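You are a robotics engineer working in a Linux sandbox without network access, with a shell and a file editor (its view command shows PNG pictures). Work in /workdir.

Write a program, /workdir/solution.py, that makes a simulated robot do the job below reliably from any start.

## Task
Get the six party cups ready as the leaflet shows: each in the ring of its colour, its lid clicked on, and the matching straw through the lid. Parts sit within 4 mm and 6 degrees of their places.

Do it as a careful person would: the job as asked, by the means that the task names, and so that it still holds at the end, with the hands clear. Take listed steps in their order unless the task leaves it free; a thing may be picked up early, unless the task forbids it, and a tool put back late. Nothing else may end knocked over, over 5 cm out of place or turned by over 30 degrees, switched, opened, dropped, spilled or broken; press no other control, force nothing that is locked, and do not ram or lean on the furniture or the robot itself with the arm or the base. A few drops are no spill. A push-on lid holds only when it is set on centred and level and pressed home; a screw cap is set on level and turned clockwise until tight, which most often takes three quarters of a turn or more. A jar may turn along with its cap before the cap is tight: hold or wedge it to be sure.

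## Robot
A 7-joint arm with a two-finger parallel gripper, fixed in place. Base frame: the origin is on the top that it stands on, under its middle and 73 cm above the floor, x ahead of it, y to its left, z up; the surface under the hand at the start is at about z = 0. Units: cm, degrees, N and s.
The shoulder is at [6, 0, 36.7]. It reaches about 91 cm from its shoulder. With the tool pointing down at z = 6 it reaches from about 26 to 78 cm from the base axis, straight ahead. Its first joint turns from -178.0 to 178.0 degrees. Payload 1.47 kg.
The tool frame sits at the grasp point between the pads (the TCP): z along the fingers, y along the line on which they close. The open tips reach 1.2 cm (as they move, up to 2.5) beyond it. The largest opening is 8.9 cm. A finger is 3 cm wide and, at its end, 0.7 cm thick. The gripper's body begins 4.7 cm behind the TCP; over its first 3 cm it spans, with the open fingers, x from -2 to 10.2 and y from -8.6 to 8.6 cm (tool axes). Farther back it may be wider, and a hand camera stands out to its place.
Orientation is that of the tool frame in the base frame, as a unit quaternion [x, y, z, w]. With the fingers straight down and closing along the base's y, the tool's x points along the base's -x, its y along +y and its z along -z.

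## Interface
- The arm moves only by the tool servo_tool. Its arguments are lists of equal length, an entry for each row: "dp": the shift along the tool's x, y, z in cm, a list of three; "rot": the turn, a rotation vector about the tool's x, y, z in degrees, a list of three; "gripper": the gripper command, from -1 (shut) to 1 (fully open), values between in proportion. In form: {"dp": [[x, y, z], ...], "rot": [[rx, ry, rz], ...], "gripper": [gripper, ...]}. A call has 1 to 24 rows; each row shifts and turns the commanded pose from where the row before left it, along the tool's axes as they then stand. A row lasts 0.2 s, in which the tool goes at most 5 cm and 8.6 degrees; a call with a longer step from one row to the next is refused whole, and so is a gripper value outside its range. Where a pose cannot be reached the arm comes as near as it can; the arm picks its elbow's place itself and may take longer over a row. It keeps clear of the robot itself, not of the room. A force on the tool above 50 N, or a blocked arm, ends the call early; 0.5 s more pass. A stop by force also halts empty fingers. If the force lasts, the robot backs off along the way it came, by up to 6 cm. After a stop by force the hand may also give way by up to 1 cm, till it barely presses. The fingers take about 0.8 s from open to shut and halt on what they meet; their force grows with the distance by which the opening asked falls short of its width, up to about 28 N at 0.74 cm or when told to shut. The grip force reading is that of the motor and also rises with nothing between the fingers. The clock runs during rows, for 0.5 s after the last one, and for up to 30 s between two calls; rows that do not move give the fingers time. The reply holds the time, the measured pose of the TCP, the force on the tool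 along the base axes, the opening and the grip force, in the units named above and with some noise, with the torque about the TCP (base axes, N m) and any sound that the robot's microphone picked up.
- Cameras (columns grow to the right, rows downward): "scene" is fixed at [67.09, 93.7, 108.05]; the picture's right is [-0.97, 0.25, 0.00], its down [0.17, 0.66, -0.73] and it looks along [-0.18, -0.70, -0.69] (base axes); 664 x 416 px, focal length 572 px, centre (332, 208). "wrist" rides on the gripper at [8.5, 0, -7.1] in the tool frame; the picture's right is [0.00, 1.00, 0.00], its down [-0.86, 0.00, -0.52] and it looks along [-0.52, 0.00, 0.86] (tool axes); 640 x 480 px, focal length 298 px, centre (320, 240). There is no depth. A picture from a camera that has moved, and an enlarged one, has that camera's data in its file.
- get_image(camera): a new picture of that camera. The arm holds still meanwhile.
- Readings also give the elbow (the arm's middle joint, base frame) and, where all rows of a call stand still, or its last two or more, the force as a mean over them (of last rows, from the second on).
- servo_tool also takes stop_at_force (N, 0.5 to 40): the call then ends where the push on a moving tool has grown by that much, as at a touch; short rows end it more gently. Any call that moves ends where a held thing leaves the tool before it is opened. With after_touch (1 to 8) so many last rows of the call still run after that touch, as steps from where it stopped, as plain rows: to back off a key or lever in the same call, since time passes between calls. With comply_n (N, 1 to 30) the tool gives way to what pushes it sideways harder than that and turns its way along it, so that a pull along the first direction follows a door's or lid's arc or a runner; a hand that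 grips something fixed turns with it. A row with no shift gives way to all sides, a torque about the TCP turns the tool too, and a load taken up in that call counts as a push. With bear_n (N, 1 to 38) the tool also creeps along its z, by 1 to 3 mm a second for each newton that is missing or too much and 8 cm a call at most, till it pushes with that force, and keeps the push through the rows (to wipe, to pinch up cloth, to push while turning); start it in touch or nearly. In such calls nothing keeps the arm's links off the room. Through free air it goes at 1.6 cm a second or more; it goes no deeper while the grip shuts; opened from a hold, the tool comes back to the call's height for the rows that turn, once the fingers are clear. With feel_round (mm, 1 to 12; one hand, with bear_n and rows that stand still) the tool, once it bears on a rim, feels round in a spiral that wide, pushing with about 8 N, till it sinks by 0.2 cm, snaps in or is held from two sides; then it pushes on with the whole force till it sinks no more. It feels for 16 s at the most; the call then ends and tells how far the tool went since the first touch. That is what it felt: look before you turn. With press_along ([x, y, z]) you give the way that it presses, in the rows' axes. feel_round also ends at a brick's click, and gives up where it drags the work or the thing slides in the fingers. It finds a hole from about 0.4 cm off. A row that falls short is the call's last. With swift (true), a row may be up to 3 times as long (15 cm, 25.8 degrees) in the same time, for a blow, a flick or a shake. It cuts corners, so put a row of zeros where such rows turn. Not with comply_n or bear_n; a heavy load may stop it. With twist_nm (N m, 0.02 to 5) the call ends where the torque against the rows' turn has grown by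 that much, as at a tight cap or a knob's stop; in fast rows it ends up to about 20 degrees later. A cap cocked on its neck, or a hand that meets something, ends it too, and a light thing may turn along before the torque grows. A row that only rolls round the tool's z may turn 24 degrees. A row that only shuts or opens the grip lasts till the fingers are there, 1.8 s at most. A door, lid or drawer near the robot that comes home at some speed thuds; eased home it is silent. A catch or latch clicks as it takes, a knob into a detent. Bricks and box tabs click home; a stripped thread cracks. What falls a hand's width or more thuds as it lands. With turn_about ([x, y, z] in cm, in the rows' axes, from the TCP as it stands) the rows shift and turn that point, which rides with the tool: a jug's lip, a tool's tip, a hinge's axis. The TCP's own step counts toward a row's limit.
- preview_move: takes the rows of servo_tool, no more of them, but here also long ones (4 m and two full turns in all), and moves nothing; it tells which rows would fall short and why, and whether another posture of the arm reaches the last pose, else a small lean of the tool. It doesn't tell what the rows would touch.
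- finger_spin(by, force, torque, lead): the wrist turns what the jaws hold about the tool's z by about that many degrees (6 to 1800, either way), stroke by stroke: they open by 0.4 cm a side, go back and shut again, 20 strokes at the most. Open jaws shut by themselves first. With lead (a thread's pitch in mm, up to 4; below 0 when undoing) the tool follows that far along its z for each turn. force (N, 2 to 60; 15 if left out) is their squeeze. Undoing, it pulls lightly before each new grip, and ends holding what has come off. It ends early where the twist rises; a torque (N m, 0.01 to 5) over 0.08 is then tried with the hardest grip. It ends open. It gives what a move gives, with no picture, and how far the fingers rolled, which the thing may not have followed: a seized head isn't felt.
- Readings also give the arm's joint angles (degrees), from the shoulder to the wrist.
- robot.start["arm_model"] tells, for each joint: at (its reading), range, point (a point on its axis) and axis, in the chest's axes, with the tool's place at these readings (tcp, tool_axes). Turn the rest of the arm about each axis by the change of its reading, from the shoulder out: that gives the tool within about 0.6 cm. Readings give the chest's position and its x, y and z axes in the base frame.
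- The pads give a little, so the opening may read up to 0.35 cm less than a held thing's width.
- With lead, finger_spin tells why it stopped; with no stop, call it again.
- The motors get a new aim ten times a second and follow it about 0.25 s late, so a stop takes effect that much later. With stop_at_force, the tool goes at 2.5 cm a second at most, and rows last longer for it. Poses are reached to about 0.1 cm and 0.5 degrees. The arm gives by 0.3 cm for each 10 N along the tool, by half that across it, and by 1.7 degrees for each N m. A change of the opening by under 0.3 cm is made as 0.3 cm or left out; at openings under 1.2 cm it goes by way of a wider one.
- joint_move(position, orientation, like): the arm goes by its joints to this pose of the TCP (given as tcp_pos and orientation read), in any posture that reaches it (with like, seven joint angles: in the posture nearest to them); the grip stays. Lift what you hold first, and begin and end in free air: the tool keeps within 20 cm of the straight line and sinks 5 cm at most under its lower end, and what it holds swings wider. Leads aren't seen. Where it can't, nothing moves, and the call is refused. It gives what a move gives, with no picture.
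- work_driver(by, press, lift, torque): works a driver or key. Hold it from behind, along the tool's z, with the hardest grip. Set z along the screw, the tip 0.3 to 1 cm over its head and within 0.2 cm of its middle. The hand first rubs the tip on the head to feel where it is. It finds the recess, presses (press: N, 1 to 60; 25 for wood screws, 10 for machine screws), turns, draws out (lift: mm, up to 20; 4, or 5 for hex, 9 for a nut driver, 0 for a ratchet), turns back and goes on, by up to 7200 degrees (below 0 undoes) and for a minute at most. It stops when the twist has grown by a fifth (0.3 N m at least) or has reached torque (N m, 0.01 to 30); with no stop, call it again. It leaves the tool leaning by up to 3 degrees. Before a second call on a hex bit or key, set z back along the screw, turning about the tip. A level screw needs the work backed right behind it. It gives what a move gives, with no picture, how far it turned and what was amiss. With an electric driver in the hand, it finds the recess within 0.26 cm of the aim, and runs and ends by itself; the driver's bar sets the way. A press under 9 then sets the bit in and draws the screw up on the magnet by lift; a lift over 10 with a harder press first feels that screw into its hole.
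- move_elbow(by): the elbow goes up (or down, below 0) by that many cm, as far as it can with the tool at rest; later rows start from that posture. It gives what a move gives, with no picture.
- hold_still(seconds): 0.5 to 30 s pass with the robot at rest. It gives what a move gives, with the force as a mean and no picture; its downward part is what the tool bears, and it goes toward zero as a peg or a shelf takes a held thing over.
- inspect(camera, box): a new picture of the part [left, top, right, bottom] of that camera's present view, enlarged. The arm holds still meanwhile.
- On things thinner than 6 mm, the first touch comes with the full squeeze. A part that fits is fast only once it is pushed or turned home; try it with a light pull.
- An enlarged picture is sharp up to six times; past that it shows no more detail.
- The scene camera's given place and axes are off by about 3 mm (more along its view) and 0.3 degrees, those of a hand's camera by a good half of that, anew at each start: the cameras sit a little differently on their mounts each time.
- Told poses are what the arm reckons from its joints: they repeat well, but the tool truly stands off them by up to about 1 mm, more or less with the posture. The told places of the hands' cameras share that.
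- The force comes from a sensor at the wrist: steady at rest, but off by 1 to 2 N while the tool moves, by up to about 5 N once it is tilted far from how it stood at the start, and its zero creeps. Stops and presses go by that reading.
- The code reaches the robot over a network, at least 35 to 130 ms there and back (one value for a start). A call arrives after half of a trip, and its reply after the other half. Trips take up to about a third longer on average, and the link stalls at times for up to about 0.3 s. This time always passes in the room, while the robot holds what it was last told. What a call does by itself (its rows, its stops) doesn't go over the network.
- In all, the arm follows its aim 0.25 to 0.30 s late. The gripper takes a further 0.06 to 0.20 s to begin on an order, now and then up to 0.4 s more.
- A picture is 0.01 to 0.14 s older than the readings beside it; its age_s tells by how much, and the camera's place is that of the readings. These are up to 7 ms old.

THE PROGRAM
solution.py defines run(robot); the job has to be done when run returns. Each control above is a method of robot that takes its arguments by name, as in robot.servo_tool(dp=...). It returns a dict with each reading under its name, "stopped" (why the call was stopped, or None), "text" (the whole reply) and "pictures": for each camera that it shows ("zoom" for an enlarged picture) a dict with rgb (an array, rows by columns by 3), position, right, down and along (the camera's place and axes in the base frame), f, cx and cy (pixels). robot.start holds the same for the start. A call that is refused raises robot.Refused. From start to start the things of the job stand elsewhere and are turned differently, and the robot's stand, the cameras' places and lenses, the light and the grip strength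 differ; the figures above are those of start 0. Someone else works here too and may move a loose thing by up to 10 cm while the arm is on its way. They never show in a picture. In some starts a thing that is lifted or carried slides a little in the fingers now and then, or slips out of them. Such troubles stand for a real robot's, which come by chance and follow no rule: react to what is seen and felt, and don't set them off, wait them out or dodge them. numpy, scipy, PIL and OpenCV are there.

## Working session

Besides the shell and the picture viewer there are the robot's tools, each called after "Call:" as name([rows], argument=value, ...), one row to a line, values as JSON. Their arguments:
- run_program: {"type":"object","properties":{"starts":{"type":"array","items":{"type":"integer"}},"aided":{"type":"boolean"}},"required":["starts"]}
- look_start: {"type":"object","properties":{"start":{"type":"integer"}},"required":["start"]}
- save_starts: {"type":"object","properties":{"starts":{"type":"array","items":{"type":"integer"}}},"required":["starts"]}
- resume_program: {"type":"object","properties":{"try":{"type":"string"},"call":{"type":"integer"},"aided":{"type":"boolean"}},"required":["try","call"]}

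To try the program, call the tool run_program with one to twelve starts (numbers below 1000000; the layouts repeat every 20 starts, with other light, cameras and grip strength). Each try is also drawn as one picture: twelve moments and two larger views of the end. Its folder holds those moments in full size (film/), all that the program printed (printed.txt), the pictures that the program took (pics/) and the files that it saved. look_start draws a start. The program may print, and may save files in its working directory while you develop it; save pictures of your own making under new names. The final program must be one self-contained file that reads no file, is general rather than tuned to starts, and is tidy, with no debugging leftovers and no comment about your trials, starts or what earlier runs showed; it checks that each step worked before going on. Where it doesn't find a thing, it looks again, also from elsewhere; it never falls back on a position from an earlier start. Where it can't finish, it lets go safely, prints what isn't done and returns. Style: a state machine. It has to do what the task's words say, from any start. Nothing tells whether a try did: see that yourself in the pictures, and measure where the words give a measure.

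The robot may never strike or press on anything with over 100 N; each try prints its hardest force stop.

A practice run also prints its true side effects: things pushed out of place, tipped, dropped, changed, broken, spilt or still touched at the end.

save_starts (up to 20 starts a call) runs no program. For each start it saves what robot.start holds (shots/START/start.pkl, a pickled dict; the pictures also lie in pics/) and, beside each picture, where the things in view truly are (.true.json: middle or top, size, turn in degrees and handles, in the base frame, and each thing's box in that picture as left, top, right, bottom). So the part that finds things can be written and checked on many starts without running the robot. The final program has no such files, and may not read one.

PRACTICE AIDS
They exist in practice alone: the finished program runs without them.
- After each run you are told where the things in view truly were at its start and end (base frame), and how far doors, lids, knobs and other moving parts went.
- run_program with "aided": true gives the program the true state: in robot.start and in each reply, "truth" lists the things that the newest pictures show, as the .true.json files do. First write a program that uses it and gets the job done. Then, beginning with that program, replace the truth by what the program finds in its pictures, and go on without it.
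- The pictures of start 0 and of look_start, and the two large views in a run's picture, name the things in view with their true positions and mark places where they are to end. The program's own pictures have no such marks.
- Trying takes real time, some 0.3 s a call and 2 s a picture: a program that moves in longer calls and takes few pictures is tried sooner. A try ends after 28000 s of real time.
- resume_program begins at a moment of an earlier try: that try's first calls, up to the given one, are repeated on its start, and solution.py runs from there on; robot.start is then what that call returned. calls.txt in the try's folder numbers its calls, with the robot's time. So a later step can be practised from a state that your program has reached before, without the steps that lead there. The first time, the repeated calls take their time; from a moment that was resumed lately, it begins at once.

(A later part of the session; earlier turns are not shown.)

```bash
cd /workdir && cat src/d_plan.py
```

```text
# ---------------------------------------------------------------- the arm and what it may hit

class Arm:
    """The arm's kinematics, for many poses at once, in the posture with the elbow up."""

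    def __init__(self, start):
        model = start["arm_model"]
        chest = Pose(np.array(start["chest position"]), np.array(start["chest axes"]).T)
        self.rest = np.array(model["at"])
        self.points = chest.to_base(model["point"])
        self.axes = unit(np.array(model["axis"]) @ chest.R.T)
        self.tool = Pose(chest.to_base(model["tcp"]), chest.R @ np.array(model["tool_axes"]).T)
        self.skews = np.array([np.cross(np.eye(3), axis) for axis in self.axes])

    def forward(self, joints):
        """The tool's poses, and a point on each joint's axis with that axis."""
        R, shift = np.tile(np.eye(3), (len(joints), 1, 1)), np.zeros((len(joints), 3))
        points, axes = [], []
        for point, axis, skew, angle in zip(self.points, self.axes, self.skews, np.radians(joints - self.rest).T):
            points.append(R @ point + shift)
            axes.append(R @ axis)
            R = R @ (np.eye(3) + np.sin(angle)[:, None, None] * skew + (1 - np.cos(angle))[:, None, None] * (skew @ skew))
            shift = points[-1] - R @ point
        return Pose(R @ self.tool.p + shift, R @ self.tool.R), np.stack(points, 1), np.stack(axes, 1)

    def solve(self, poses):
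        """Joint angles, joint places and strain for these poses; the strain is endless out of reach."""
        polar = to_polar(poses)
        joints = np.tile([0.0, 10, 0, 120, 0, 50, 0], (len(polar), 1))
        joints[:, 0], joints[:, 6] = polar[:, 1], -polar[:, 3]
        ease = np.array([1, 1, 0.1, 1, 1, 1, 1])
        for _ in range(16):
            tool, points, axes = self.forward(joints)
            miss = np.hstack([poses.p - tool.p, 20 * np.radians(turn_of(poses.R @ tool.R.swapaxes(1, 2)))])
            slopes = np.concatenate([np.cross(axes, tool.p[:, None] - points), 20 * axes], 2) * ease[:, None]
            step = np.degrees(slopes @ np.linalg.solve(slopes.swapaxes(1, 2) @ slopes + np.eye(6), miss[..., None]))[..., 0]
            joints += ease * step / np.maximum(np.abs(step).max(1, keepdims=True) / 25, 1)
        stretch = np.linalg.norm(points[:, 4] - SHOULDER, axis=1)
        strain = (excess(stretch, 59.5, 63.8) + excess(joints[:, 3], 166, 178) + excess(-joints[:, 1], 45, 65)
                  + excess(np.abs(joints[:, 4]), 30, 110) + excess(np.abs(joints[:, 6]), 140, 170)
                  + excess(np.abs(joints[:, 2]), 5, 40))
        return joints, points, np.where(np.linalg.norm(miss, axis=1) < 0.2, strain, np.inf)


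def excess(value, free, limit):
    """A cost that is nil up to free, grows to 2 at the limit and is endless past it."""
    share = np.maximum((value - free) / (limit - free), 0)
    return np.where(share > 1, np.inf, 2 * share ** 2)


def to_polar(poses):
    """Poses as radius and bearing about the first axis, height, the camera's side and the tool's tilt."""
    x, y = (poses.p - SHOULDER)[..., 0], (poses.p - SHOULDER)[..., 1]
    azimuth = np.degrees(np.arctan2(y, x))
    local = turn(np.multiply.outer(-azimuth, EZ)) @ poses.R @ TOOL_DOWN
    up = local[..., 2]
    tilt = unit(np.cross(EZ, up)) * np.degrees(np.arccos(np.clip(up[..., 2:], -1, 1)))
    side = turn_of(turn(-tilt) @ local)[..., 2]
    return np.stack([np.hypot(x, y), azimuth, poses.p[..., 2], side, tilt[..., 0], tilt[..., 1]], -1)


def from_polar(polar):
    radius, azimuth, z, side, tilt_x, tilt_y = np.moveaxis(np.asarray(polar, float), -1, 0)
    swing = turn(np.multiply.outer(azimuth, EZ))
    tilt = turn(np.stack([tilt_x, tilt_y, 0 * z], -1))
    place = SHOULDER * [1, 1, 0] + radius[..., None] * swing[..., 0] + z[..., None] * EZ
    return Pose(place, swing @ tilt @ turn(np.multiply.outer(side, EZ)) @ TOOL_DOWN)


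@dataclass
class Solid:
    """A box of three half sizes, or a cylinder along its z of a radius and a half height."""
    pose: Pose
    half: tuple

    def distance(self, points):
        local = np.abs(self.pose.to_local(points))
        if len(self.half) == 2:
            local = np.stack([np.hypot(local[..., 0], local[..., 1]), local[..., 2]], -1)
        beyond = local - self.half
        return np.linalg.norm(np.maximum(beyond, 0), axis=-1) + np.minimum(beyond.max(-1), 0)


def upright(centre, half, yaw=0.0):
    return Solid(Pose(np.asarray(centre, float), turn(yaw * EZ)), half)


def part_solids(part):
    pieces = {"cup": [(0, CUP_HEIGHT / 2, (CUP_RIM + CUP_FOOT) / 2), (CUP_HEIGHT / 2, CUP_HEIGHT, CUP_RIM)],
              "lid": [(0, LID_DISC, LID_RADIUS), (LID_DISC, LID_HEIGHT, HUB_RADIUS)],
              "straw": [(0, STRAW_LENGTH, STRAW_RADIUS)]}[part.kind]
    axes = align(EZ, part.axis)
    return [Solid(Pose(part.at((low + high) / 2), axes), (radius, (high - low) / 2)) for low, high, radius in pieces]


STAND = [upright((0.15, 4.2, 8.4), (13.65, 17.3, 1.7)), upright((6, 0, 11.3), (6.8, 1.3)),
         upright((6, 0, 19), (5.8, 9)), upright((6, 0, 35), (8.5, 9)), upright((-10.8, 16.7, 60), (4, 50))]


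def hand_balls(gap):
    """Balls (x, y, z, radius) that cover the hand, in the tool frame."""
    tip, half = tip_reach(gap), gap / 2
    finger = [(x, half + 0.4, tip - z, 0.45) for x in (-1.1, 0, 1.1) for z in (0.45, 1.5, 2.5, 3.5)]
    finger += [(x, half + y, tip - z, radius) for x in (-0.6, 0.6)
               for y, z, radius in ((1.1, 4.6, 1.05), (1.8, 5.3, 1.2), (2.6, 6.1, 1.55))]
    finger += [(0, half / 2 + 3.05, tip / 2 - 7.6, 1.8), (0, 2.0, -12, 3.2), (-4.4, 1, -13, 1.7), (-4.4, 1, -15, 1.7)]
    finger += [(0, y, z, 2.25) for y in (1, 3) for z in (-6.7, -9)]
    middle = [(0, 0, z, 4.4) for z in (-14, -17, -21, -25)]
    camera = [(9.1, 0, -8.1, 2.25), (6.8, 0, -10, 1.3), (4.8, 0, -11.6, 1.3)]
    return np.vstack([finger, np.array(finger) * [1, -1, 1, 1], middle, camera])


def part_balls(part):
    if part.kind == "straw":
        return np.c_[part.at(np.linspace(0.4, STRAW_LENGTH, 16)), np.full(16, 0.45)]
    rings = [(0.45, LID_RADIUS)] if part.kind == "lid" else zip((0.45, 2.3, 4.3, 6.3, 8.1), np.linspace(CUP_FOOT, CUP_RIM, 5))
    centres = np.vstack([circle(part.at(height), part.axis, radius - 0.4, 14)[0] for height, radius in rings])
    return np.c_[centres, np.full(len(centres), 0.45)]


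def crowding(poses, balls, solids, wanted, least):
    """For each pose, a cost of the balls' nearness to the solids; endless where they come within least."""
    centres = poses.p[:, None] + balls[:, :3] @ poses.R.swapaxes(1, 2)
    size = (np.linalg.norm(balls[:, :3], axis=1) + balls[:, 3]).max()
    cost = np.zeros(len(centres))
    for solid in solids:
        near = solid.distance(poses.p) < size + wanted
        if near.any():
            cost[near] += excess(-(solid.distance(centres[near]) - balls[:, 3]).min(1), -wanted, -least)
    return cost


# ---------------------------------------------------------------- planning

def nominal_hold(kind, lean):
    """A part in the tool frame as it is to be held, with the fingers at this angle to its axis."""
    sine, cosine = np.sin(np.radians(lean)), np.cos(np.radians(lean))
    if kind == "lid":
        aside = np.clip(-2.0 * sine, -0.7, 0.7)
        height, point = LID_DISC + 0.17 + (1.5 - abs(aside)) * abs(sine), (aside, 0, tip_reach(2 * HUB_RADIUS))
    elif kind == "cup":
        height, point = CUP_HEIGHT - 0.6, (0, 0, 0.3)
    else:
        height, point = STRAW_LENGTH - 1.4, (0, 0, 0.6)
    axis = np.array([sine, 0, -cosine])
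    return Part(kind, None, point - height * axis, axis)


def poses_for(held, goal, yaws):
    """Tool poses that make a held part coincide with a goal, with the camera on the side of each yaw."""
    level = align(TOOL_DOWN @ held.axis, EZ) @ TOOL_DOWN
    R = align(EZ, goal.axis) @ turn(np.multiply.outer(yaws, EZ)) @ level
    return Pose(goal.foot - R @ held.foot, R)


def aside_for_look(held, poses):
    """The level shift that brings what is under a held part into the camera's view."""
    lean = np.degrees(np.arctan2(held.axis[0], -held.axis[2]))
    distance = max({"cup": 3.5, "lid": 4.0, "straw": 2.0}[held.kind] + lean / 11, 0)
    return -distance * unit(np.cross(poses.R[..., 1], -EZ))


def straight(start, end, step=3.5):
    """Poses along a straight line, without the first, with shorter steps at both ends."""
    swing = turn_of(end.R @ start.R.T)
    shares = eased(max(np.linalg.norm(end.p - start.p) / step, np.linalg.norm(swing) / 7))
    return Pose(start.p + np.outer(shares, end.p - start.p), turn(np.outer(shares, swing)) @ start.R)


def eased(steps):
    count = int(np.ceil(steps))
    weights = np.r_[0.5, np.ones(count - 1), 0.5] if count > 1 else np.ones(1)
    return np.cumsum(weights) / weights.sum()


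def polar_path(corners):
    """Poses along the lines between polar corners, without the first."""
    rows = []
    for start, end in zip(corners, corners[1:]):
        change = end - start
        length = np.linalg.norm([change[0], np.radians(change[1]) * max(start[0], end[0]), change[2]])
        swing = abs(change[1] + change[3]) + np.linalg.norm(change[4:]) + abs(change[1]) * np.radians(np.hypot(*end[4:]) + np.hypot(*start[4:]))
        if length > 0.01 or swing > 0.01 or not rows:
            rows.append(start + np.outer(eased(max(length / 3.8, swing / 7.5)), change))
    return from_polar(np.vstack(rows))


@dataclass
class Grasp:
    """How to take a part: the hold, the camera's side, and the way out in the tool frame."""
    hold: Part
    yaw: float
    way_out: np.ndarray
    cost: float

    def pose(self, part):
        return poses_for(self.hold, part, self.yaw)


class Planner:
    """Chooses grasps, viewpoints and routes that the arm reaches with room to spare."""

    def __init__(self, arm, scene):
        self.arm, self.scene = arm, scene
        self.chance = np.random.default_rng(0)
        self.whim = 0.0

    def strain(self, poses):
        """The cost of the arm's posture, and of its forearm's nearness to the tall things."""
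        _, points, strain = self.arm.solve(poses)
        forearm = np.stack([points[:, 3] + share * (points[:, 4] - points[:, 3]) for share in (0.4, 0.7, 1.0)], 1)
        for solid in self.scene.furniture():
            strain = strain + excess(-solid.distance(forearm).min(1), -9.0, -6.0)
        return strain

    def side_cost(self, poses):
        return 0.12 * (to_polar(poses)[:, 3] / 90) ** 2 + self.whim * self.chance.random(len(poses.p))

    def grasps(self, part, lean):
        """The best grasp of a part at this lean."""
        hold, solids = nominal_hold(part.kind, lean), self.scene.solids(without=[part])
        yaws = np.degrees(np.arctan2(part.axis[1], part.axis[0])) + np.arange(0, 360, 7.5)
        poses = poses_for(hold, part, yaws)
        hand = hand_balls(OPENING[part.kind])
        cost = self.side_cost(poses) + self.strain(poses) + self.strain(poses.backed(STANDOFF))
        cost += np.max([crowding(poses.backed(back), hand, solids, 2.2, 0.3) for back in (0, 2.5, 5, STANDOFF)], 0)
        shares = (0.0,) if part.kind == "straw" or lean == 0 else (0.0, 1.0, 1.5)
        ways = [unit(hold.axis + share * (-EZ - hold.axis)) for share in shares]
        loaded = np.vstack([hand_balls(WIDTH[part.kind]), part_balls(hold)])
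        lifts = np.array([np.max([crowding(poses.moved(poses.R @ way * rise), loaded, solids, 2.0, 0.2)
                                  for rise in np.linspace(RACK_TOP + 0.5 if part.kind == "straw" else 2.5, STANDOFF, 3)], 0)
                          for way in ways])
        best = int(np.argmin(cost + lifts.min(0)))
        return Grasp(hold, yaws[best], ways[lifts[:, best].argmin()], float(cost[best] + lifts[:, best].min()))

    def placing(self, held, goal):
        """The best side for the camera while a held part is put at its goal, and the cost of it."""
        yaws = bearing(goal.foot) + np.arange(-165, 166, 7.5)
        poses = poses_for(held, goal, yaws)
        above = poses.moved(self.scene.clear_rise(goal) * EZ)
        look = above.moved(aside_for_look(held, above))
        under = [part for part in self.scene.placed.values() if apart(part.foot, goal.foot) < CUP_RIM]
        hand, solids = hand_balls(OPENING[held.kind]), self.scene.solids(without=under)
        cost = self.side_cost(poses) + np.max([self.strain(each) for each in (poses, above, look)], 0)
        cost += np.max([crowding(each, hand, solids, 2.2, 0.3) for each in (poses, poses.moved(3 * EZ), above, look)], 0)
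        cost += crowding(look, part_balls(held), solids, 1.5, 0.5)
        return yaws[cost.argmin()], float(cost.min())

    def grasp(self, part, goal):
        """The grasp that serves best both for taking a part and for putting it at its goal."""
        best = None
        for lean in sorted(range(-60, 61, 5), key=abs):
            price = LEAN_PRICE[part.kind] * (abs(lean) / 20) ** 1.5 + (max(-lean - 25, 0) / 8) ** 2
            if best and price > best.cost:
                continue
            grasp = self.grasps(part, lean)
            grasp.cost += price
            if grasp.cost < (best.cost if best else np.inf):
                grasp.cost += self.placing(grasp.hold, goal)[1]
                if grasp.cost < (best.cost if best else np.inf):
                    best = grasp
        if best is None:
            raise Trouble(f"there is no room to grasp the {part.name}")
        return best

    def viewpoint(self, point, distance, side=0.0, lean=0.0, held=None):
        """A pose from which the camera sees a point, as near as can be to this side and lean."""
        sides, leans = (grid.ravel() for grid in np.meshgrid(np.arange(-150, 151, 15), np.arange(-30, 51, 10)))
        R = tool_axes(bearing(point) + sides, leans)
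        balls = self.balls(FULL_GAP, held)
        for farther in (0, 5, 10, 16):
            poses = Pose(point - R @ (CAMERA_AT + (distance + farther) * LINE_OF_SIGHT), R)
            cost = ((sides - side) / 70) ** 2 + ((leans - lean) / 22) ** 2 + self.whim * self.chance.random(len(R))
            cost += self.strain(poses) + crowding(poses, balls, self.scene.solids(), 5.0, 2.5)
            if np.isfinite(cost.min()):
                return poses[cost.argmin()]
        raise Trouble("there is no place to look from")

    @staticmethod
    def balls(gap, held):
        return np.vstack([hand_balls(gap), part_balls(held)]) if held else hand_balls(gap)

    def route(self, start, end, gap, held=None):
        """Up, round the robot and down: the lowest such path that keeps well clear."""
        first, last = to_polar(start), to_polar(end)
        balls, solids = self.balls(gap, held), self.scene.solids()
        ends = max(crowding(pose[None], balls, solids, 3.0, -1.0)[0] for pose in (start, end))
        best, best_cost = None, np.inf
        for rise in (None, 0, 3, 6, 10, 14, 19, 25):
            for radii in ((0, 99), (27, 99), (30, 48)):
                corners = [first, last]
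                if rise is not None:
                    height = min(max(first[2], last[2]) + rise, max(first[2], last[2], 46))
                    corners[1:1] = [np.r_[np.clip(c[0], *radii), c[1], height, c[3:]] for c in (first, last)]
                path = polar_path(corners)
                dense = Pose(np.vstack([path.p, (path.p[1:] + path.p[:-1]) / 2]), np.vstack([path.R, path.R[1:]]))
                cost = 0.02 * len(path.p) + self.whim * self.chance.random()
                if cost < best_cost:
                    nearness = crowding(dense, balls, solids, 3.0, -1.0)
                    cost += 6 * max(nearness.max() - ends, 0) + 0.6 * nearness.sum()
                if cost < best_cost and np.isfinite(crowding(dense, balls, solids, 1.0, 0.1).max()):
                    cost += self.strain(path).max()
                    if cost < best_cost:
                        best, best_cost = path, cost
        if best is None:
            raise Trouble("there is no clear route")
        return best
```

```bash
cd /workdir && cat src/e_scene.py src/f_hand.py
```

```text
# ---------------------------------------------------------------- what is known of the table

class Scene:
    """The fixtures, the loose parts, and the parts that have been put in the carrier."""

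    def __init__(self):
        self.carrier = self.rack = self.leaflet = None
        self.loose = []
        self.placed = {}

    def goal(self, kind, colour):
        """Where a part belongs, given what already stands under it."""
        height = {"cup": CARRIER_FLOOR, "lid": LID_SEATED, "straw": STRAW_SEATED}[kind]
        under = self.placed.get(({"lid": "cup", "straw": "lid"}.get(kind), colour))
        centre = under.top if under else self.carrier.slot(colour)
        return Part(kind, None if kind == "lid" else colour, np.r_[centre[:2], height], EZ)

    def clear_rise(self, goal):
        """How far above its goal a part hangs while the place is looked at."""
        return {"cup": 10.5, "lid": 5.0, "straw": 17.0}[goal.kind]

    def parts(self):
        return self.loose + list(self.placed.values())

    def move_carrier(self, carrier):
        """Take a new pose of the carrier, with all that stands in it."""
        old, new = (Pose(each.at(0, 0, 0), turn(each.yaw * EZ)) for each in (self.carrier, carrier))
        self.placed = {step: part.seen_from(old).carried_by(new) for step, part in self.placed.items()}
        self.carrier = carrier

    def backdrop(self, view):
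        """A mask of the carrier's top, whose rings have the parts' colours."""
        x, y = CARRIER_HALF
        return view.outline([np.array([self.carrier.at(a, b, CARRIER_TOP) for a in (-x, x) for b in (-y, y)])])

    def furniture(self):
        """The leaflet, the wall behind it and the wall past the rack's far end."""
        if self.leaflet is None:
            return []
        leaflet, slope = self.leaflet, np.radians(LEAFLET_SLOPE)
        depth, height = LEAFLET_HEIGHT * np.cos(slope), LEAFLET_HEIGHT * np.sin(slope)
        sheet = Pose(leaflet.at(depth / 2 + 1, 0, height / 2), turn(leaflet.yaw * EZ) @ turn(-LEAFLET_SLOPE * EY))
        side = np.sign(heading(leaflet.yaw + 90)[:2] @ (self.rack.centre - leaflet.centre))
        return [Solid(sheet, (LEAFLET_HEIGHT / 2 + 0.8, LEAFLET_WIDTH / 2 + 0.5, 1.5)),
                upright(leaflet.at(depth + 20, 0, 0), (20, 200, 200), leaflet.yaw),
                upright(self.rack.at(0, side * 55, 0), (200, 20, 200), self.rack.yaw)]

    def solids(self, without=()):
        solids = STAND + self.furniture() + [upright((0, 0, -20), (200, 200, 20))]
        if self.carrier:
            solids.append(upright(self.carrier.at(0, 0, 0), CARRIER_HALF + (CARRIER_TOP,), self.carrier.yaw))
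        if self.rack:
            solids.append(upright(self.rack.at(0, 0, 0), (1.6, 14.0, RACK_TOP), self.rack.yaw))
        return solids + [solid for part in self.parts() if part not in without for solid in part_solids(part)]


# ---------------------------------------------------------------- the robot's controls

class Hand:
    """Moves, grips and looks, and keeps the latest readings."""

    def __init__(self, robot, arm):
        self.robot, self.arm = robot, arm
        self.camera = Camera()
        self.asked = FULL_GAP
        self.heard = ""
        self.idle = np.zeros((2, 3))
        self.note(robot.start)
        eye = told_pose(robot.start["pictures"]["wrist"])
        self.behind_eye = Pose(eye.to_local(self.pose.p), eye.R.T @ self.pose.R)

    def note(self, reply):
        self.pose = Pose(np.array(reply["tcp_pos"], float), Rotation.from_quat(reply["orientation"]).as_matrix())
        self.gap, self.stopped = reply["finger_gap"], reply["stopped"]
        self.load, self.twist = np.array([reply.get("mean force", reply["wrist_force"]), reply["torque"]]) - self.idle
        self.joints = np.array(reply["joint angles"], float)
        self.heard += " ".join(line for line in reply["text"].splitlines() if line.startswith("heard"))

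    def rows(self, path, still):
        """The rows that lead from the present pose along a path and then stand still."""
        p, R = np.vstack([self.pose.p, path.p]), np.vstack([self.pose.R[None], path.R])
        back, rest = R[:-1].swapaxes(1, 2), np.zeros((still, 3))
        return {"dp": np.vstack([(back @ np.diff(p, axis=0)[..., None])[..., 0], rest]).tolist(),
                "rot": np.vstack([turn_of(back @ R[1:]), rest]).tolist(),
                "gripper": [2 * self.asked / FULL_GAP - 1] * (len(path.p) + still)}

    def servo(self, path, still=1, **options):
        self.note(self.robot.servo_tool(**self.rows(path, still), **options))

    def follow(self, path):
        """Go along a path through free air, and keep the elbow up on the way."""
        for piece in np.array_split(np.arange(len(path.p)), -(-len(path.p) // 18)):
            if self.falls_short(path[piece]):
                self.raise_elbow(0.0)
                if self.falls_short(path[piece]):
                    raise Trouble("the arm cannot follow the route")
            self.servo(path[piece])
            if self.stopped:
                raise Trouble(f"the move was stopped: {self.stopped}")
            if np.linalg.norm(self.pose.p - path.p[piece[-1]]) > 1.0:
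                raise Trouble("the arm fell short")
            self.raise_elbow(5.0)

    def falls_short(self, path):
        return "would fall short" in self.robot.preview_move(**self.rows(path, 0))

    def raise_elbow(self, slack):
        """Swing the elbow back up if it has drifted aside by more than slack."""
        best = self.arm.solve(self.pose[None])[1][0, 3]
        elbow = self.arm.forward(self.joints[None])[1][0, 3]
        if np.linalg.norm(elbow - best) > slack:
            self.note(self.robot.move_elbow(by=30))

    def glide(self, target, step=2.5):
        """Go straight to a pose nearby."""
        path = straight(self.pose, target, step)
        for piece in np.array_split(np.arange(len(path.p)), -(-len(path.p) // 22)):
            self.servo(path[piece])
            if self.stopped:
                raise Trouble(f"the move was stopped: {self.stopped}")
        if np.linalg.norm(self.pose.p - target.p) > 0.8:
            raise Trouble("the arm fell short")

    def settle(self, target, point, tolerance):
        """Go to a pose and correct what is left over at this point of the tool."""
        self.glide(target)
        for _ in range(3):
            miss = target.to_base(point) - self.pose.to_base(point)
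            if np.linalg.norm(miss) < tolerance:
                break
            self.glide(self.pose.moved(0.7 * miss))

    def feel(self, target, force, step=0.5):
        """Go straight toward a pose until something is touched; tells whether it was."""
        path = straight(self.pose, target, max(step, np.linalg.norm(target.p - self.pose.p) / 21))
        self.servo(path, stop_at_force=force)
        return bool(self.stopped)

    def nudge(self, shift):
        """Shift the arm's aim, also under load, and read the force at rest."""
        self.servo(self.pose.moved(shift)[None], still=3)

    def tare(self):
        """Take the force and the torque at rest as zero."""
        self.nudge(np.zeros(3))
        self.idle += [self.load, self.twist]
        self.load, self.twist = np.zeros((2, 3))

    def grip(self, opening):
        self.asked = opening
        self.servo(self.pose[None])

    def swing_to(self, pose):
        """Go by the joints to a pose in free air, into the posture with the elbow up."""
        self.note(self.robot.joint_move(position=pose.p.tolist(), orientation=Rotation.from_matrix(pose.R).as_quat().tolist(),
                                        like=self.arm.solve(pose[None])[0][0].tolist()))

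    def shoot(self):
        """A picture, with the tool's pose and the fingers' gap at that moment."""
        picture = self.robot.get_image(camera="wrist")["pictures"]["wrist"]
        eye = told_pose(picture)
        self.pose = Pose(eye.to_base(self.behind_eye.p), eye.R @ self.behind_eye.R)
        return picture, self.pose, self.gap

    def look(self):
        return View(*self.shoot(), self.camera)
```

```bash
cd /workdir && cat src/g_job.py src/z_debug.py
```

```text
# ---------------------------------------------------------------- the job

SURVEY_RADIUS, SURVEY_HEIGHT = 38.0, 40.0
SURVEY = ((-70, -90), (-25, -90), (20, -90), (45, 90), (0, 90), (-45, 90))
CALIBRATION = ((120, 0), (40, 10), (-40, -10), (-120, 0))
ENTRY = {"cup": CARRIER_TOP + 0.8, "lid": RIM_LEVEL + 0.6, "straw": LID_SEATED + LID_HEIGHT + 0.6}
MOST_TROUBLES = 8


def pixels(view, part, spans):
    """Search spans given in cm, as pixels at a part."""
    return np.maximum(np.array(spans) * view.scale(part.middle), 2)


class Job:
    """The state machine: each state is a method that returns the next state."""

    def __init__(self, robot):
        arm = Arm(robot.start)
        self.robot, self.hand, self.scene = robot, Hand(robot, arm), Scene()
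        self.planner = Planner(arm, self.scene)
        self.step = self.part = self.grasp = self.held = self.goal = self.yaw = None
        self.troubles = Counter()

    def run(self):
        state = self.wake
        while state:
            try:
                state = state()
            except (Trouble, self.robot.Refused) as trouble:
                state = self.recover(trouble)

    def travel(self, pose):
        self.hand.follow(self.planner.route(self.hand.pose, pose, self.hand.gap, self.held))

    # Getting to know the table.

    def wake(self):
        hand = self.hand
        hand.glide(hand.pose.moved(max(SURVEY_HEIGHT - 2 - hand.pose.p[2], 0.5) * EZ))
        hand.swing_to(from_polar([SURVEY_RADIUS, bearing(hand.pose.p), SURVEY_HEIGHT, 0, 0, 0]))
        return self.survey

    def survey(self):
        hand, scene = self.hand, self.scene
        shots = []
        for azimuth, side in SURVEY:
            hand.follow(polar_path([to_polar(hand.pose), np.array([SURVEY_RADIUS, azimuth, SURVEY_HEIGHT, side, 0, 0])]))
            shots.append(hand.shoot())
        hand.camera.balance([shot[0] for shot in shots])
        self.overview = [View(*shot, hand.camera) for shot in shots]
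        self.map_table()
        return self.calibrate

    def map_table(self):
        scene, views = self.scene, self.overview
        scene.carrier = fit_carrier(views, search_carrier(views, (35, 0), 50))
        scene.rack, straws = search_rack(views, (25, -30), 50)
        scene.leaflet = search_leaflet(views, scene.rack)
        lids = distinct([lid for view in views for lid in detect_lids(view, scene.rack.centre, 35) if lid.score > 0.72], 4)
        cups = []
        for colour in COLOURS:
            found = [cup for view in views for cup in detect_cups(view, colour, scene.backdrop(view)) if cup.score > 0.3]
            cups += distinct(found, 3)[:1]
        scene.loose = cups + lids[:6] + straws

    def calibrate(self):
        views = []
        for side, lean in CALIBRATION:
            self.travel(self.planner.viewpoint(self.scene.carrier.at(0, 0, CARRIER_TOP), 28, side, lean))
            views.append(self.hand.look())
        carrier = calibrate(views, self.scene.carrier, self.hand.camera)
        for view in self.overview:
            view.remount(self.hand.camera.mount)
        self.map_table()
        self.scene.carrier = carrier
        return self.choose

    # Taking a part.

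    def choose(self):
        left = [(kind, colour) for kind in KINDS for colour in COLOURS if (kind, colour) not in self.scene.placed]
        if not left:
            return self.park
        self.step = left[0]
        self.goal = self.scene.goal(*self.step)
        parts = [part for part in self.scene.loose if part.name == self.goal.name]
        if not parts:
            raise Trouble(f"no {self.goal.name} is to be seen")
        self.part = min(parts, key=lambda part: apart(part.foot, self.goal.foot))
        return self.approach

    def approach(self):
        hand, part = self.hand, self.part
        self.grasp = self.planner.grasp(part, self.goal)
        hand.asked = OPENING[part.kind]
        self.travel(self.grasp.pose(part).backed(STANDOFF))
        seen = self.locate(hand.look(), part)
        moved = np.linalg.norm(seen.middle - part.middle) > 1.2 or angle_between(seen.axis, part.axis) > 6
        part.foot, part.axis = seen.foot, seen.axis
        return self.approach if moved else self.take

    def locate(self, view, part):
        others = [other for other in self.scene.parts() if other is not part and apart(other.foot, part.foot) < 18]
        if part.kind == "straw":
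            grid = level_grid(part.foot, 1.6, 0.1, 0.0)
            response = straw_response([view], part.colour, grid)
            guess = part.placed(grid.reshape(-1, 3)[response.argmax()] + MAT_TOP * EZ, EZ)
            seen = fit_part([view], guess, (0.5, 0.5, 0.05), 1.0, pixels(view, guess, (0.4, 0.25, 0, 0)), others=others, floor=RACK_TOP + 0.5)
        elif part.kind == "lid":
            guesses = [lid for lid in detect_lids(view, part.foot, 2, most=3) if apart(lid.foot, part.foot) < 4] + [part]
            seen = max((fit_part([view], guess, (0.5, 0.5, 0.15), 5, pixels(view, guess, (0.35, 0.2, 0, 0)), others=others)
                        for guess in guesses), key=lambda lid: lid.score)
        else:
            guesses = detect_cups(view, part.colour, self.scene.backdrop(view)) + [part]
            seen = max((fit_part([view], guess, (1, 1, 0.25), 8, pixels(view, guess, (0.8, 0.5, 0.25, 0, 0)), others=others)
                        for guess in guesses), key=lambda cup: cup.score)
        if seen.score < 0.3:
            raise Trouble(f"the {part.name} is not where it was")
        return seen

    def take(self):
        hand, part = self.hand, self.part
        pose = self.grasp.pose(part)
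        hand.settle(pose.backed(4.5), np.zeros(3), 0.15)
        if hand.feel(pose, 6.0):
            hand.glide(pose.backed(STANDOFF))
            raise Trouble(f"the fingers met something at the {part.name}")
        hand.settle(pose, np.zeros(3), 0.15)
        hand.grip(SQUEEZE[part.kind])
        self.held = part.seen_from(hand.pose.moved((part.middle - hand.pose.p) @ hand.pose.R[:, 1] * hand.pose.R[:, 1]))
        self.scene.loose.remove(part)
        if not self.holding():
            raise Trouble(f"the fingers missed the {part.name}")
        hand.glide(hand.pose.moved(hand.pose.R @ self.grasp.way_out * STANDOFF), 2.0)
        return self.carry

    def holding(self):
        low, high = {"cup": (5.33, 6.0), "lid": (2.4, 3.0), "straw": (0.52, 1.0)}[self.held.kind]
        return low < self.hand.gap < high

    # Putting it in its place.

    def pose_at(self, height):
        """The tool's pose with the held part over its goal and its foot at this height."""
        return poses_for(self.held, self.goal.placed(np.r_[self.goal.foot[:2], height], EZ), self.yaw)

    def carry(self):
        self.goal = self.scene.goal(*self.step)
        self.yaw, cost = self.planner.placing(self.held, self.goal)
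        if not np.isfinite(cost):
            raise Trouble(f"there is no room to put the {self.held.name} in its place")
        above = self.pose_at(self.goal.foot[2] + self.scene.clear_rise(self.goal))
        self.travel(above.moved(aside_for_look(self.held, above)))
        view = self.hand.look()
        self.check_hold(view)
        self.check_carrier(view)
        if self.held.kind != "cup":
            self.check_placed(view, KINDS[KINDS.index(self.held.kind) - 1], self.step[1])
        before, self.goal = self.goal, self.scene.goal(*self.step)
        return self.carry if apart(before.foot, self.goal.foot) > 1.0 else self.line_up

    def check_hold(self, view):
        """Measure how the held part sits in the fingers."""
        guess = self.held.carried_by(view.tool)
        pivot = float(np.clip((view.tool.p + view.tool.R[:, 2] - guess.foot) @ guess.axis, 0, guess.length))
        spans = pixels(view, guess, (0.6, 0.35, 0.2, 0, 0))
        seen = fit_part([view], guess, (0.2, 0.1, 0.4), 3, spans, pivot, view.tool.R)
        if seen.score < 0.3 or not self.holding():
            raise Trouble(f"the {self.held.name} is not in the fingers")
        self.held = seen.seen_from(view.tool)

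    def in_hand(self, view):
        return [self.held.carried_by(view.tool)] if self.held else []

    def check_carrier(self, view):
        carrier = fit_carrier([view], self.scene.carrier, self.scene.parts() + self.in_hand(view))
        if carrier.score < 0.5:
            raise Trouble("the carrier is not where it was")
        self.scene.move_carrier(carrier)

    def check_placed(self, view, kind, colour):
        """Measure a part that stands in the carrier."""
        part = self.scene.placed[kind, colour]
        others = [other for other in self.scene.placed.values() if other is not part and apart(other.foot, part.foot) < 13
                  and (apart(other.foot, part.foot) > 3 or other.top[2] > part.top[2])] + self.in_hand(view)
        floor = {"cup": CARRIER_TOP + 0.3, "lid": None, "straw": LID_SEATED + LID_HEIGHT + 0.2}[kind]
        pivot = LID_SEATED + LID_HEIGHT - STRAW_SEATED if kind == "straw" else part.length
        spread = (0.1, 0.1, 0.5) if kind == "straw" else (0.3, 0.3, 0.06)
        seen = fit_part([view], part, spread, 1.5, pixels(view, part, (0.5, 0.3, 0, 0)), pivot, others=others, floor=floor)
        if seen.score < 0.3:
            raise Trouble(f"the {part.name} is not in its place")
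        self.scene.placed[kind, colour] = seen

    def line_up(self):
        hand, kind = self.hand, self.held.kind
        hand.glide(self.pose_at(self.held.carried_by(hand.pose).foot[2]))
        hand.glide(self.pose_at(ENTRY[kind] + 1.0))
        self.check_hold(hand.look())
        hand.settle(self.pose_at(ENTRY[kind]), self.held.foot, 0.08 if kind == "straw" else 0.15)
        return {"cup": self.set_cup, "lid": self.fit_lid, "straw": self.thread_straw}[kind]

    def foot_height(self):
        return self.held.carried_by(self.hand.pose).foot[2]

    def set_cup(self):
        hand = self.hand
        if not hand.feel(self.pose_at(CARRIER_FLOOR + 0.4), 5.0):
            hand.feel(self.pose_at(CARRIER_FLOOR - 0.3), 3.0, 0.12)
        if self.foot_height() > CARRIER_FLOOR + 0.45:
            raise Trouble("the cup does not go down into its ring")
        return self.release

    def fit_lid(self):
        """Lower the lid over the rim. Where it catches, the torque tells on which side it has to go."""
        hand = self.hand
        for _ in range(7):
            hand.settle(self.pose_at(RIM_LEVEL + 0.3), self.held.foot, 0.06)
            hand.tare()
            lowered = 0.0
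            for depth in (self.foot_height() - RIM_LEVEL + 0.25, 0.15, 0.12):
                hand.nudge(-depth * EZ)
                lowered += depth
                if hand.load[2] > 2.2:
                    break
            if self.foot_height() < LID_RESTING + 0.25:
                return self.press_lid
            twist = 100 * hand.twist - np.cross(self.held.carried_by(hand.pose).foot - hand.pose.p, hand.load)
            self.goal = self.goal.placed(self.goal.foot + 0.1 * unit(np.cross(EZ, twist)), EZ)
            hand.nudge(lowered * EZ)
            self.check_hold(hand.look())
        raise Trouble("the lid catches on the cup's rim")

    def press_lid(self):
        """Press step by step till the lid clicks, and keep the arm from yielding sideways."""
        hand = self.hand
        start, pushed, drift, hand.heard = hand.pose.p, np.zeros(3), np.zeros(3), ""
        while "snap" not in hand.heard and hand.load[2] < 40 and pushed[2] > -3.5:
            drift = 0.5 * drift + (0.7 * (start - hand.pose.p) + 0.012 * hand.load) * [1, 1, 0]
            shift = drift.clip(-0.2, 0.2) - 0.25 * EZ
            hand.nudge(shift)
            pushed += shift
        hand.nudge(pushed * (hand.pose.p[2] - start[2] - pushed[2]) / min(pushed[2], -0.25))
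        if "snap" not in hand.heard:
            raise Trouble("the lid did not click")
        return self.release

    def thread_straw(self):
        hand = self.hand
        hand.feel(self.pose_at(ENTRY["straw"] - 2.5), 4.0, 0.3)
        self.check_hold(hand.look())
        if hand.stopped or self.foot_height() > ENTRY["straw"] - 1.7:
            raise Trouble("the straw missed the hole")
        hand.feel(self.pose_at(STRAW_SEATED), 4.0)
        return self.release

    def release(self):
        hand, (kind, colour) = self.hand, self.step
        hand.grip(OPENING[kind])
        self.held, self.scene.placed[self.step] = None, self.goal
        hand.glide(hand.pose.moved(STANDOFF * EZ))
        self.check_placed(hand.look(), kind, colour)
        return self.choose

    def park(self):
        self.travel(self.planner.viewpoint(self.scene.carrier.at(0, 0, LID_SEATED), 34))
        self.hand.look()
        print("All six cups are ready.")

    def recover(self, trouble):
        print("Trouble:", trouble)
        self.hand.look()
        return None


def run(robot):
    Job(robot).run()


# ================================================================ development only
import pickle as _pk, time as _time, copy as _copy, traceback as _tb
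np.set_printoptions(precision=2, suppress=True, linewidth=200)
_LOG = open("trace.txt", "w"); _LOOKS = []; _G = {}
def _say(*a):
    print(*a, file=_LOG); _LOG.flush()
class _Spy:
    def __init__(s, robot): s._r = robot; s.start = robot.start; s.Refused = robot.Refused; s.n = 0; s.truth = robot.start.get("truth", []); s.clock = 0
    def __getattr__(s, k):
        def call(**kw):
            s.n += 1
            try: r = getattr(s._r, k)(**kw)
            except s._r.Refused as e:
                _say("   #%d %s REFUSED %s" % (s.n, k, e)); raise
            s.truth = r.get("truth", s.truth) if k == "get_image" else s.truth; s.clock = r.get("clock", s.clock)
            if k == "preview_move":
                if "would fall short" in r: _say("   #%d preview %s" % (s.n, r["text"]))
            elif k != "get_image":
                extra = [l for l in r["text"].split("\n") if l.split(":")[0] not in ("clock", "tcp_pos", "orientation", "wrist_force", "torque", "finger_gap", "gripper_force", "joint angles", "elbow", "chest position", "chest axes", "mean force") and not l.startswith(("joints allow", "out of reach, appr") if k == "move_elbow" else "joints allow")]
                _say("   #%d %s n%d t%.0f p%s F%s g%.2f/%.1f q%s %s" % (s.n, k[:5], len(kw.get("dp", [])), r["clock"], np.array(r["tcp_pos"]), np.array(r.get("mean force", r["wrist_force"])).round(1), r["finger_gap"], r["gripper_force"], np.int32(np.round(r["joint angles"])), " | ".join(extra)[:200]))
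            return r
        return call
def _true(part):
    name = {"cup": "party cup", "lid": "cup lid", "straw": "party straw"}[part.kind]
    ts = [t for t in _G["spy"].truth if t["name"] == name]
    if not ts: return ""
    t = min(ts, key=lambda t: np.linalg.norm(part.middle - t["centre"]))
    return "err %s true tilt %s" % (part.middle - t["centre"], t["tilt"])
def _show(part): return "%s %s tilt %.1f s%.2f" % (part.name, part.foot, part.tilt, part.score)
_shoot = Hand.shoot
def _shoot2(self):
    out = _shoot(self); job = _G["job"]
    _LOOKS.append(_copy.deepcopy(dict(n=_G["spy"].n, state=_G["state"], step=job.step, tool=(out[1].p, out[1].R), gap=out[2], gains=self.camera.gains, mount=self.camera.mount, truth=_G["spy"].truth,
        held=job.held and vars(job.held), loose=[vars(p) for p in job.scene.loose], placed={k: vars(p) for k, p in job.scene.placed.items()},
        fixtures=[f and vars(f) for f in (job.scene.carrier, job.scene.rack, job.scene.leaflet)])))
    _say("   #%d picture" % _G["spy"].n)
    return out
Hand.shoot = _shoot2
def _wrap_method(name, after):
    old = getattr(Job, name)
    def new(self, *a, **k):
        out = old(self, *a, **k); _say("  ", name, after(self, out, *a)); return out
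    setattr(Job, name, new)
_wrap_method("locate", lambda j, out, *a: _show(out) + " " + _true(out))
_wrap_method("check_hold", lambda j, out, view, *a: _show(j.held) + " axis %s " % (j.held.axis * 57.3) + _true(j.held.carried_by(view.tool)))
_wrap_method("check_carrier", lambda j, out, *a: "%s %.1f s%.2f" % (j.scene.carrier.centre, j.scene.carrier.yaw, j.scene.carrier.score))
_wrap_method("check_placed", lambda j, out, view, k, c, *a: _show(j.scene.placed[k, c]) + " " + _true(j.scene.placed[k, c]))
def _state(name):
    old = getattr(Job, name)
    def new(self, *a, **k):
        _G["state"] = name; _say("==", name, self.step, *a, "cpu %.0f" % _time.process_time())
        out = old(self, *a, **k)
        if name == "calibrate": _say("  ", self.scene.carrier, self.scene.rack, self.scene.leaflet, *["\n   " + _show(p) for p in self.scene.loose])
        if name == "calibrate": _say("  ", self.scene.carrier, self.hand.camera.mount)
        if name == "approach": _say("   grasp lean %.0f yaw %.0f cost %.2f" % (np.degrees(np.arcsin(self.grasp.hold.axis[0])), self.grasp.yaw, self.grasp.cost))
        return out
    setattr(Job, name, new)
for _n in ("wake", "survey", "calibrate", "choose", "approach", "take", "carry", "line_up", "set_cup", "fit_lid", "press_lid", "thread_straw", "release", "park", "recover", "search", "review", "give_up", "put_down", "rescue", "find_carrier"):
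    if hasattr(Job, _n): _state(_n)
def run(robot):
    _G["spy"] = _Spy(robot); _G["job"] = Job(_G["spy"])
    try: _G["job"].run()
    except Exception: _say(_tb.format_exc()); print(_tb.format_exc()[-600:])
    finally: _pk.dump(_LOOKS, open("looks.pkl", "wb"))
```

```bash
cd /workdir && cat solution.py | tail -80; ls dev runs; cat dev/sum.py dev/replay.py; nproc; free -g
```

```text
import numpy as np
from scipy.spatial.transform import Rotation
def run(robot):
    R = Rotation.from_quat(robot.start['orientation']).as_matrix()
    def g(w, d=None, n=1, tool=False):
        dp = [[0,0,0]]*n if d is None else [((np.array(d) if tool else R.T @ np.array(d)) / 3).tolist()] * 3 + [[0,0,0]]
        return robot.servo_tool(dp=dp, rot=[[0,0,0]]*len(dp), gripper=[2*w/8.9-1]*len(dp))
    def nxt(): g(2.6); g(2.6, (0, 0, 5)); g(2.6, (-3.11, -3.11, 0)); g(2.6, (0, 0, -5))
    g(2.6, (-0.2, 0.05, 0)); used = 0
    for pre, n, most in (((1.6, 0.84), 2, 50), ((1.6, 0.84), 1, 50), ((1.6,), 2, 50), ((1.6,), 1, 50), ((2.6,), 2, 40), ((2.6,), 1, 40)):
        out = []
        for k in range(most):
            for p in pre: g(p)
            r = g(0.48, n=n); out.append(r['gripper_force'])
            if out[-1] > 10: break
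        print(pre, 'rows', n, 'orders', len(out), 'min/median', min(out), np.median(out), 'top', sorted(out)[-3:], r['finger_gap'])
        if out[-1] > 10: nxt()
    g(2.6)
dev:
base_x.py
cal.pkl
collect.py
common.py
kin.py
load.py
mont.py
offs.pkl
replay.py
sum.py
t1.py
t10.py
t11.py
t12.py
t2.py
t3.py
t4.py
t5.py
t6.py
t7.py
t8.py
t8b.py
t8c.py
t8d.py
t9.py
world.pkl

runs:
002_start0
003_start0
004_start0
005_start14
005_start4
006_start113
006_start137
006_start158
006_start179
006_start20
006_start42
006_start65
006_start88
007_start0
008_start0
009_start0
009_start14
009_start4
010_start0
011_start0
011_start14
011_start4
012_start14
013_start14
013_start2
013_start7
014_start7
015_start7
016_start7
017_start0
017_start21
017_start43
018_start7
019_start7
#!/usr/bin/env python3
"""short summary of runs: sum.py 013"""
import sys,glob,re
for d in sorted(glob.glob('/workdir/runs/%s_*'%sys.argv[1])):
    L=open(d+'/trace.txt').read().splitlines()
    done=sum(l.startswith('== release') for l in L)
    st=None; probes=[]; snaps=[]; tr=[]; n=0
    for l in L:
        m=re.match(r'\s+#(\d+)',l)
        if m: n=int(m.group(1))
        if l.startswith('=='):
            st=l.split()[1]
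            if st=='fit_lid': probes.append(0)
            if st=='recover': tr.append('#%d '%n+re.sub(r'; the commanded.*| cpu.*','',l[11:])[:130])
        elif st=='fit_lid' and 'check_hold' in l: probes[-1]+=1
        elif 'snap' in l: snaps.append(round(float(re.search(r'F\[(.*?)\]',l).group(1).split()[2])))
    cpu=re.findall(r'cpu (\d+)',' '.join(L))[-1]
    print(d.split('/')[-1],'released',done,'catches',probes,'snaps',snaps,'cpu',cpu,'|',open(d+'/printed.txt').read().strip().splitlines()[-1][:100])
    for t in tr: print('     ',t)
from load import *
class FakeHand:
    def __init__(s,gap): s.gap=gap
def looks(prefix):
    d=glob.glob(f'/workdir/runs/{prefix}')[0]
    L=pickle.load(open(d+'/looks.pkl','rb')); fs=sorted(glob.glob(d+'/pics/*_wrist.png'),key=lambda f:int(f.split('/')[-1].split('_')[0]))[1:]
    if len(fs)!=len(L): print('mismatch',len(fs),len(L))
    for l,f in zip(L,fs): l['file']=f
    last=L[-1]
    for l in L: l['gains']=last['gains']; l['mount']=last['mount']
    return L
def view_of(l):
    cam=Camera(); cam.gains,cam.mount=l['gains'],l['mount']
    return View(loadpic(l['file']),Pose(*l['tool']),l['gap'],cam)
def job_of(l):
    j=Job.__new__(Job); j.scene=sc=Scene(); j.hand=FakeHand(l['gap']); j.step=l['step']
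    sc.carrier,sc.rack,sc.leaflet=[f and Fixture(**f) for f in l['fixtures']]
    sc.loose=[Part(**p) for p in l['loose']]; sc.placed={k:Part(**p) for k,p in l['placed'].items()}
    j.held=l['held'] and Part(**l['held'])
    return j
def true_err(l,part):
    name={"cup":"party cup","lid":"cup lid","straw":"party straw"}[part.kind]
    ts=[t for t in l['truth'] if t['name']==name]
    if not ts: return np.full(3,np.nan),-1
    t=min(ts,key=lambda t:np.linalg.norm(part.middle-t['centre'])); return part.middle-t['centre'],t['tilt']
def hits(view,part,size=420,span=2,text='',half=None):
    """crop with the model's edge points: green where borne out, red where not"""
    c=view.project(part.middle); half=half or view.scale(part.middle)*max(part.length*0.55,4.6); k=size/2/half
    M=np.float32([[k,0,size/2-k*(c[0]-.5)-.5],[0,k,size/2-k*(c[1]-.5)-.5]])
    im=cv2.warpAffine(np.uint8(np.clip(view.rgb,0,1)**0.7*255),M,(size,size),flags=cv2.INTER_CUBIC)
    for e in part_edges(view,part):
        t,n,w,u=find_edge(view,e,span); uv=view.project(e.points); miss=np.abs(np.sum((uv-t)*n,1))
        for a,b,c2,m in zip(uv,w,u,miss):
            if c2: cv2.circle(im,tuple(np.int32(np.clip((a-c)*k+size/2-0.5,-5000,5000)*16)),18,(0,255,255) if b>0.5 and m<1.25 else (255,255,255) if m<1.25 and b>0.1 else (255,0,255),-1,cv2.LINE_AA,4)
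    cv2.putText(im,text,(3,12),0,0.4,(255,255,0),1)
    return im
2
               total        used        free      shared  buff/cache   available
Mem:               3           0           3           0           0           3
Swap:              0           0           0
```

View /workdir/start0/pics/000_scene.png

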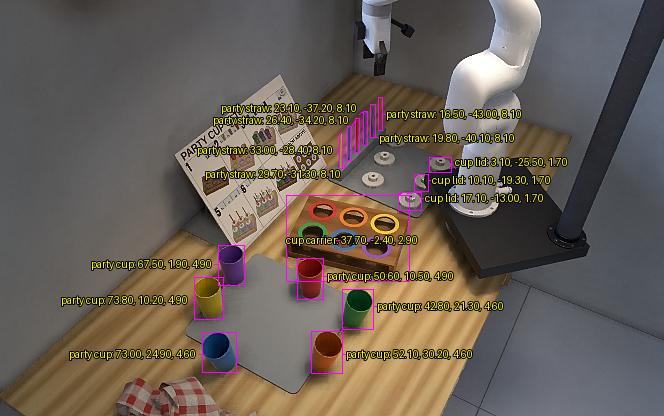

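```bash
cd /workdir && for d in runs/017_*; do echo $d; head -c 1500 $d/printed.txt; done; cat runs/011_start0/trace.txt | sed -n '/#10[5-9] /,$p' | head -30; ls runs/011_start0; python3 -c "
import json;d=json.load(open('shots/0/pics/000_scene.true.json'));print(d if isinstance(d,dict) else d[:2])" | head -c 1200
```

```text
runs/017_start0
yellow 0.72 n 14 1.2 0.1 0.7 0.0 0.4 0.6 0.2 0.1 1.3 0.2 0.4 0.4 1.1 0.6 gap 0.76
yellow 0.68 n 14 0.7 0.8 0.6 0.2 0.5 0.6 0.7 0.9 0.6 0.6 1.0 0.7 0.6 0.5 gap 0.76
orange 0.57 n 3 2.0 3.8 17.2 gap 0.64
red 0.54 n 1 16.1 gap 0.28
purple 0.51 n 1 17.2 gap 0.28
blue 0.48 n 14 5.1 4.8 5.0 4.6 4.7 4.8 4.7 4.9 4.7 5.3 5.5 4.7 4.6 4.6 gap 0.56
green 0.45 n 14 4.8 4.9 5.0 5.0 5.0 4.7 5.0 5.2 4.6 4.7 4.9 5.0 5.0 4.9 gap 0.56
green 0.4 n 14 5.3 4.4 5.1 5.2 5.7 4.7 4.8 4.5 5.4 5.1 5.2 5.4 5.2 4.7 gap 0.56
runs/017_start21
yellow 0.72 n 14 1.1 1.5 0.3 0.7 0.1 0.2 0.0 0.0 0.1 0.0 0.0 0.1 0.0 0.0 gap 0.81
yellow 0.68 n 3 1.8 0.9 15.2 gap 0.68
orange 0.57 n 1 17.7 gap 0.35
red 0.54 n 1 17.8 gap 0.32
purple 0.51 n 1 18.4 gap 0.35
blue 0.48 n 14 5.3 5.0 5.2 5.7 5.3 5.6 5.1 5.5 5.4 5.7 5.3 5.7 5.4 5.6 gap 0.65
green 0.45 n 14 5.2 4.8 5.5 5.8 5.4 5.6 5.0 4.7 5.4 5.4 5.5 5.6 5.1 5.4 gap 0.65
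green 0.4 n 14 5.5 6.1 5.3 5.0 5.2 6.0 5.3 5.0 5.2 5.0 5.2 5.5 5.4 5.6 gap 0.59
runs/017_start43
yellow 0.72 n 14 0.6 0.6 0.2 0.0 0.2 1.3 0.8 0.7 0.7 0.3 0.4 0.5 0.0 0.1 gap 0.8
yellow 0.68 n 3 2.0 0.2 15.4 gap 0.68
orange 0.57 n 1 16.3 gap 0.25
red 0.54 n 1 17.2 gap 0.33
purple 0.51 n 1 18.4 gap 0.25
blue 0.48 n 14 4.6 4.4 4.7 4.6 4.7 4.6 4.2 5.2 5.1 4.9 4.7 5.3 4.4 4.8 gap 0.53
green 0.45 n 14 5.2 5.6 4.7 4.7 5.2 4.6 4.5 4.7 4.5 4.9 5.1 5.0 4.3 5.2 gap 0.55
green 0.4 n 1 24.4 gap 0.25
   #106 servo n11 t161 p[68.36  1.92 16.07] F[ 0.1 -0.2 -0.3] g7.28/0.0 q[ 0 44  2 79 -1 62  2] 
   #107 picture
   locate purple cup [67.54  1.9   0.43] tilt 0.5 s0.76 err [ 0.    0.01 -0.22] true tilt 0
   grasp lean -5 yaw 0 cost 0.05
== take ('cup', 'purple') cpu 19
   #108 servo n4 t162 p[67.82  1.93 13.13] F[0.3 0.3 0.1] g7.28/0.1 q[ 1 46  2 83 -2 57  2] 
   #109 servo n12 t165 p[67.49  1.88  8.65] F[ 0.  -0.4 -0.1] g7.28/0.1 q[ 1 50  2 84 -2 52  2] 
   #110 servo n2 t166 p[67.47  1.88  8.66] F[ 0.  -0.5  0. ] g7.28/0.0 q[ 1 49  1 84 -2 51  3] 
   #111 servo n2 t168 p[67.48  1.89  8.69] F[ 0.1 -0.3  0.2] g5.56/7.7 q[ 1 49  1 84 -2 51  3] 
   #112 servo n6 t170 p[67.4   1.93 16.09] F[ 0.2 -0.3 -0.9] g5.56/7.7 q[ 1 42  1 84 -1 58  2] 
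== carry ('cup', 'purple') cpu 19
   #114 servo n13 t172 p[49.42  4.22 18.41] F[-0.3  0.1 -0.2] g5.24/0.0 q[  1   9   5 131  -2  44  -6] stopped in row 6: the held thing left the tool; the commanded pose is now the measured one
== recover ('cup', 'purple') the move was stopped: stopped in row 6: the held thing left the tool; the commanded pose is now the measured one cpu 19
   #115 picture
calls.txt
film
film.png
looks.pkl
pics
printed.txt
solution.py
trace.txt
{'time_s': 0.0, 'things': [{'name': 'cup carrier', 'centre': [37.7, -2.4, 2.9], 'size': [27.0, 17.6, 5.8], 'yaw': 148.0, 'tilt': 0, 'foot_top_z': [0.0, 5.8], 'box': [286, 195, 409, 281]}, {'name': 'party cup', 'centre': [50.6, 10.5, 4.9], 'size': [5.8, 5.8, 8.5], 'yaw': -115.0, 'tilt': 0, 'foot_top_z': [0.6, 9.1], 'box': [297, 258, 323, 299]}, {'name': 'party straw', 'centre': [26.4, -34.2, 8.1], 'size': [0.8, 0.8, 15.0], 'yaw': -138.0, 'tilt': 0, 'foot_top_z': [0.6, 15.6], 'box': [355, 118, 359, 152]}, {'name': 'party cup', 'centre': [52.1, 30.2, 4.6], 'size': [5.8, 5.8, 8.5], 'yaw': 2.0, 'tilt': 12, 'foot_top_z': [-0.4, 9.6], 'box': [311, 331, 342, 373]}, {'name': 'party straw', 'centre': [16.5, -43.0, 8.1], 'size': [0.8, 0.8, 15.0], 'yaw': -138.0, 'tilt': 0, 'foot_top_z': [0.6, 15.6], 'box': [378, 97, 382, 130]}, {'name': 'party cup', 'centre': [73.8, 10.2, 4.9], 'size': [5.8, 5.8, 8.5], 'yaw': 5.0, 'tilt': 0, 'foot_top_z': [0.6, 9.1], 'box': [194, 277, 223, 319]}, {'name': 'party straw', 'centre': [33.0, -28.4, 8.1], 'size': [0.8, 0.8, 15.0], 'yaw': -138.0, 'tilt': 0, 'foot_top_z': [0.6, 15.6], 'box': [339, 133, 342, 168]}, {'name': 'party cup', 'centre': [42.8, 21.3, 4.6], 'si
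```

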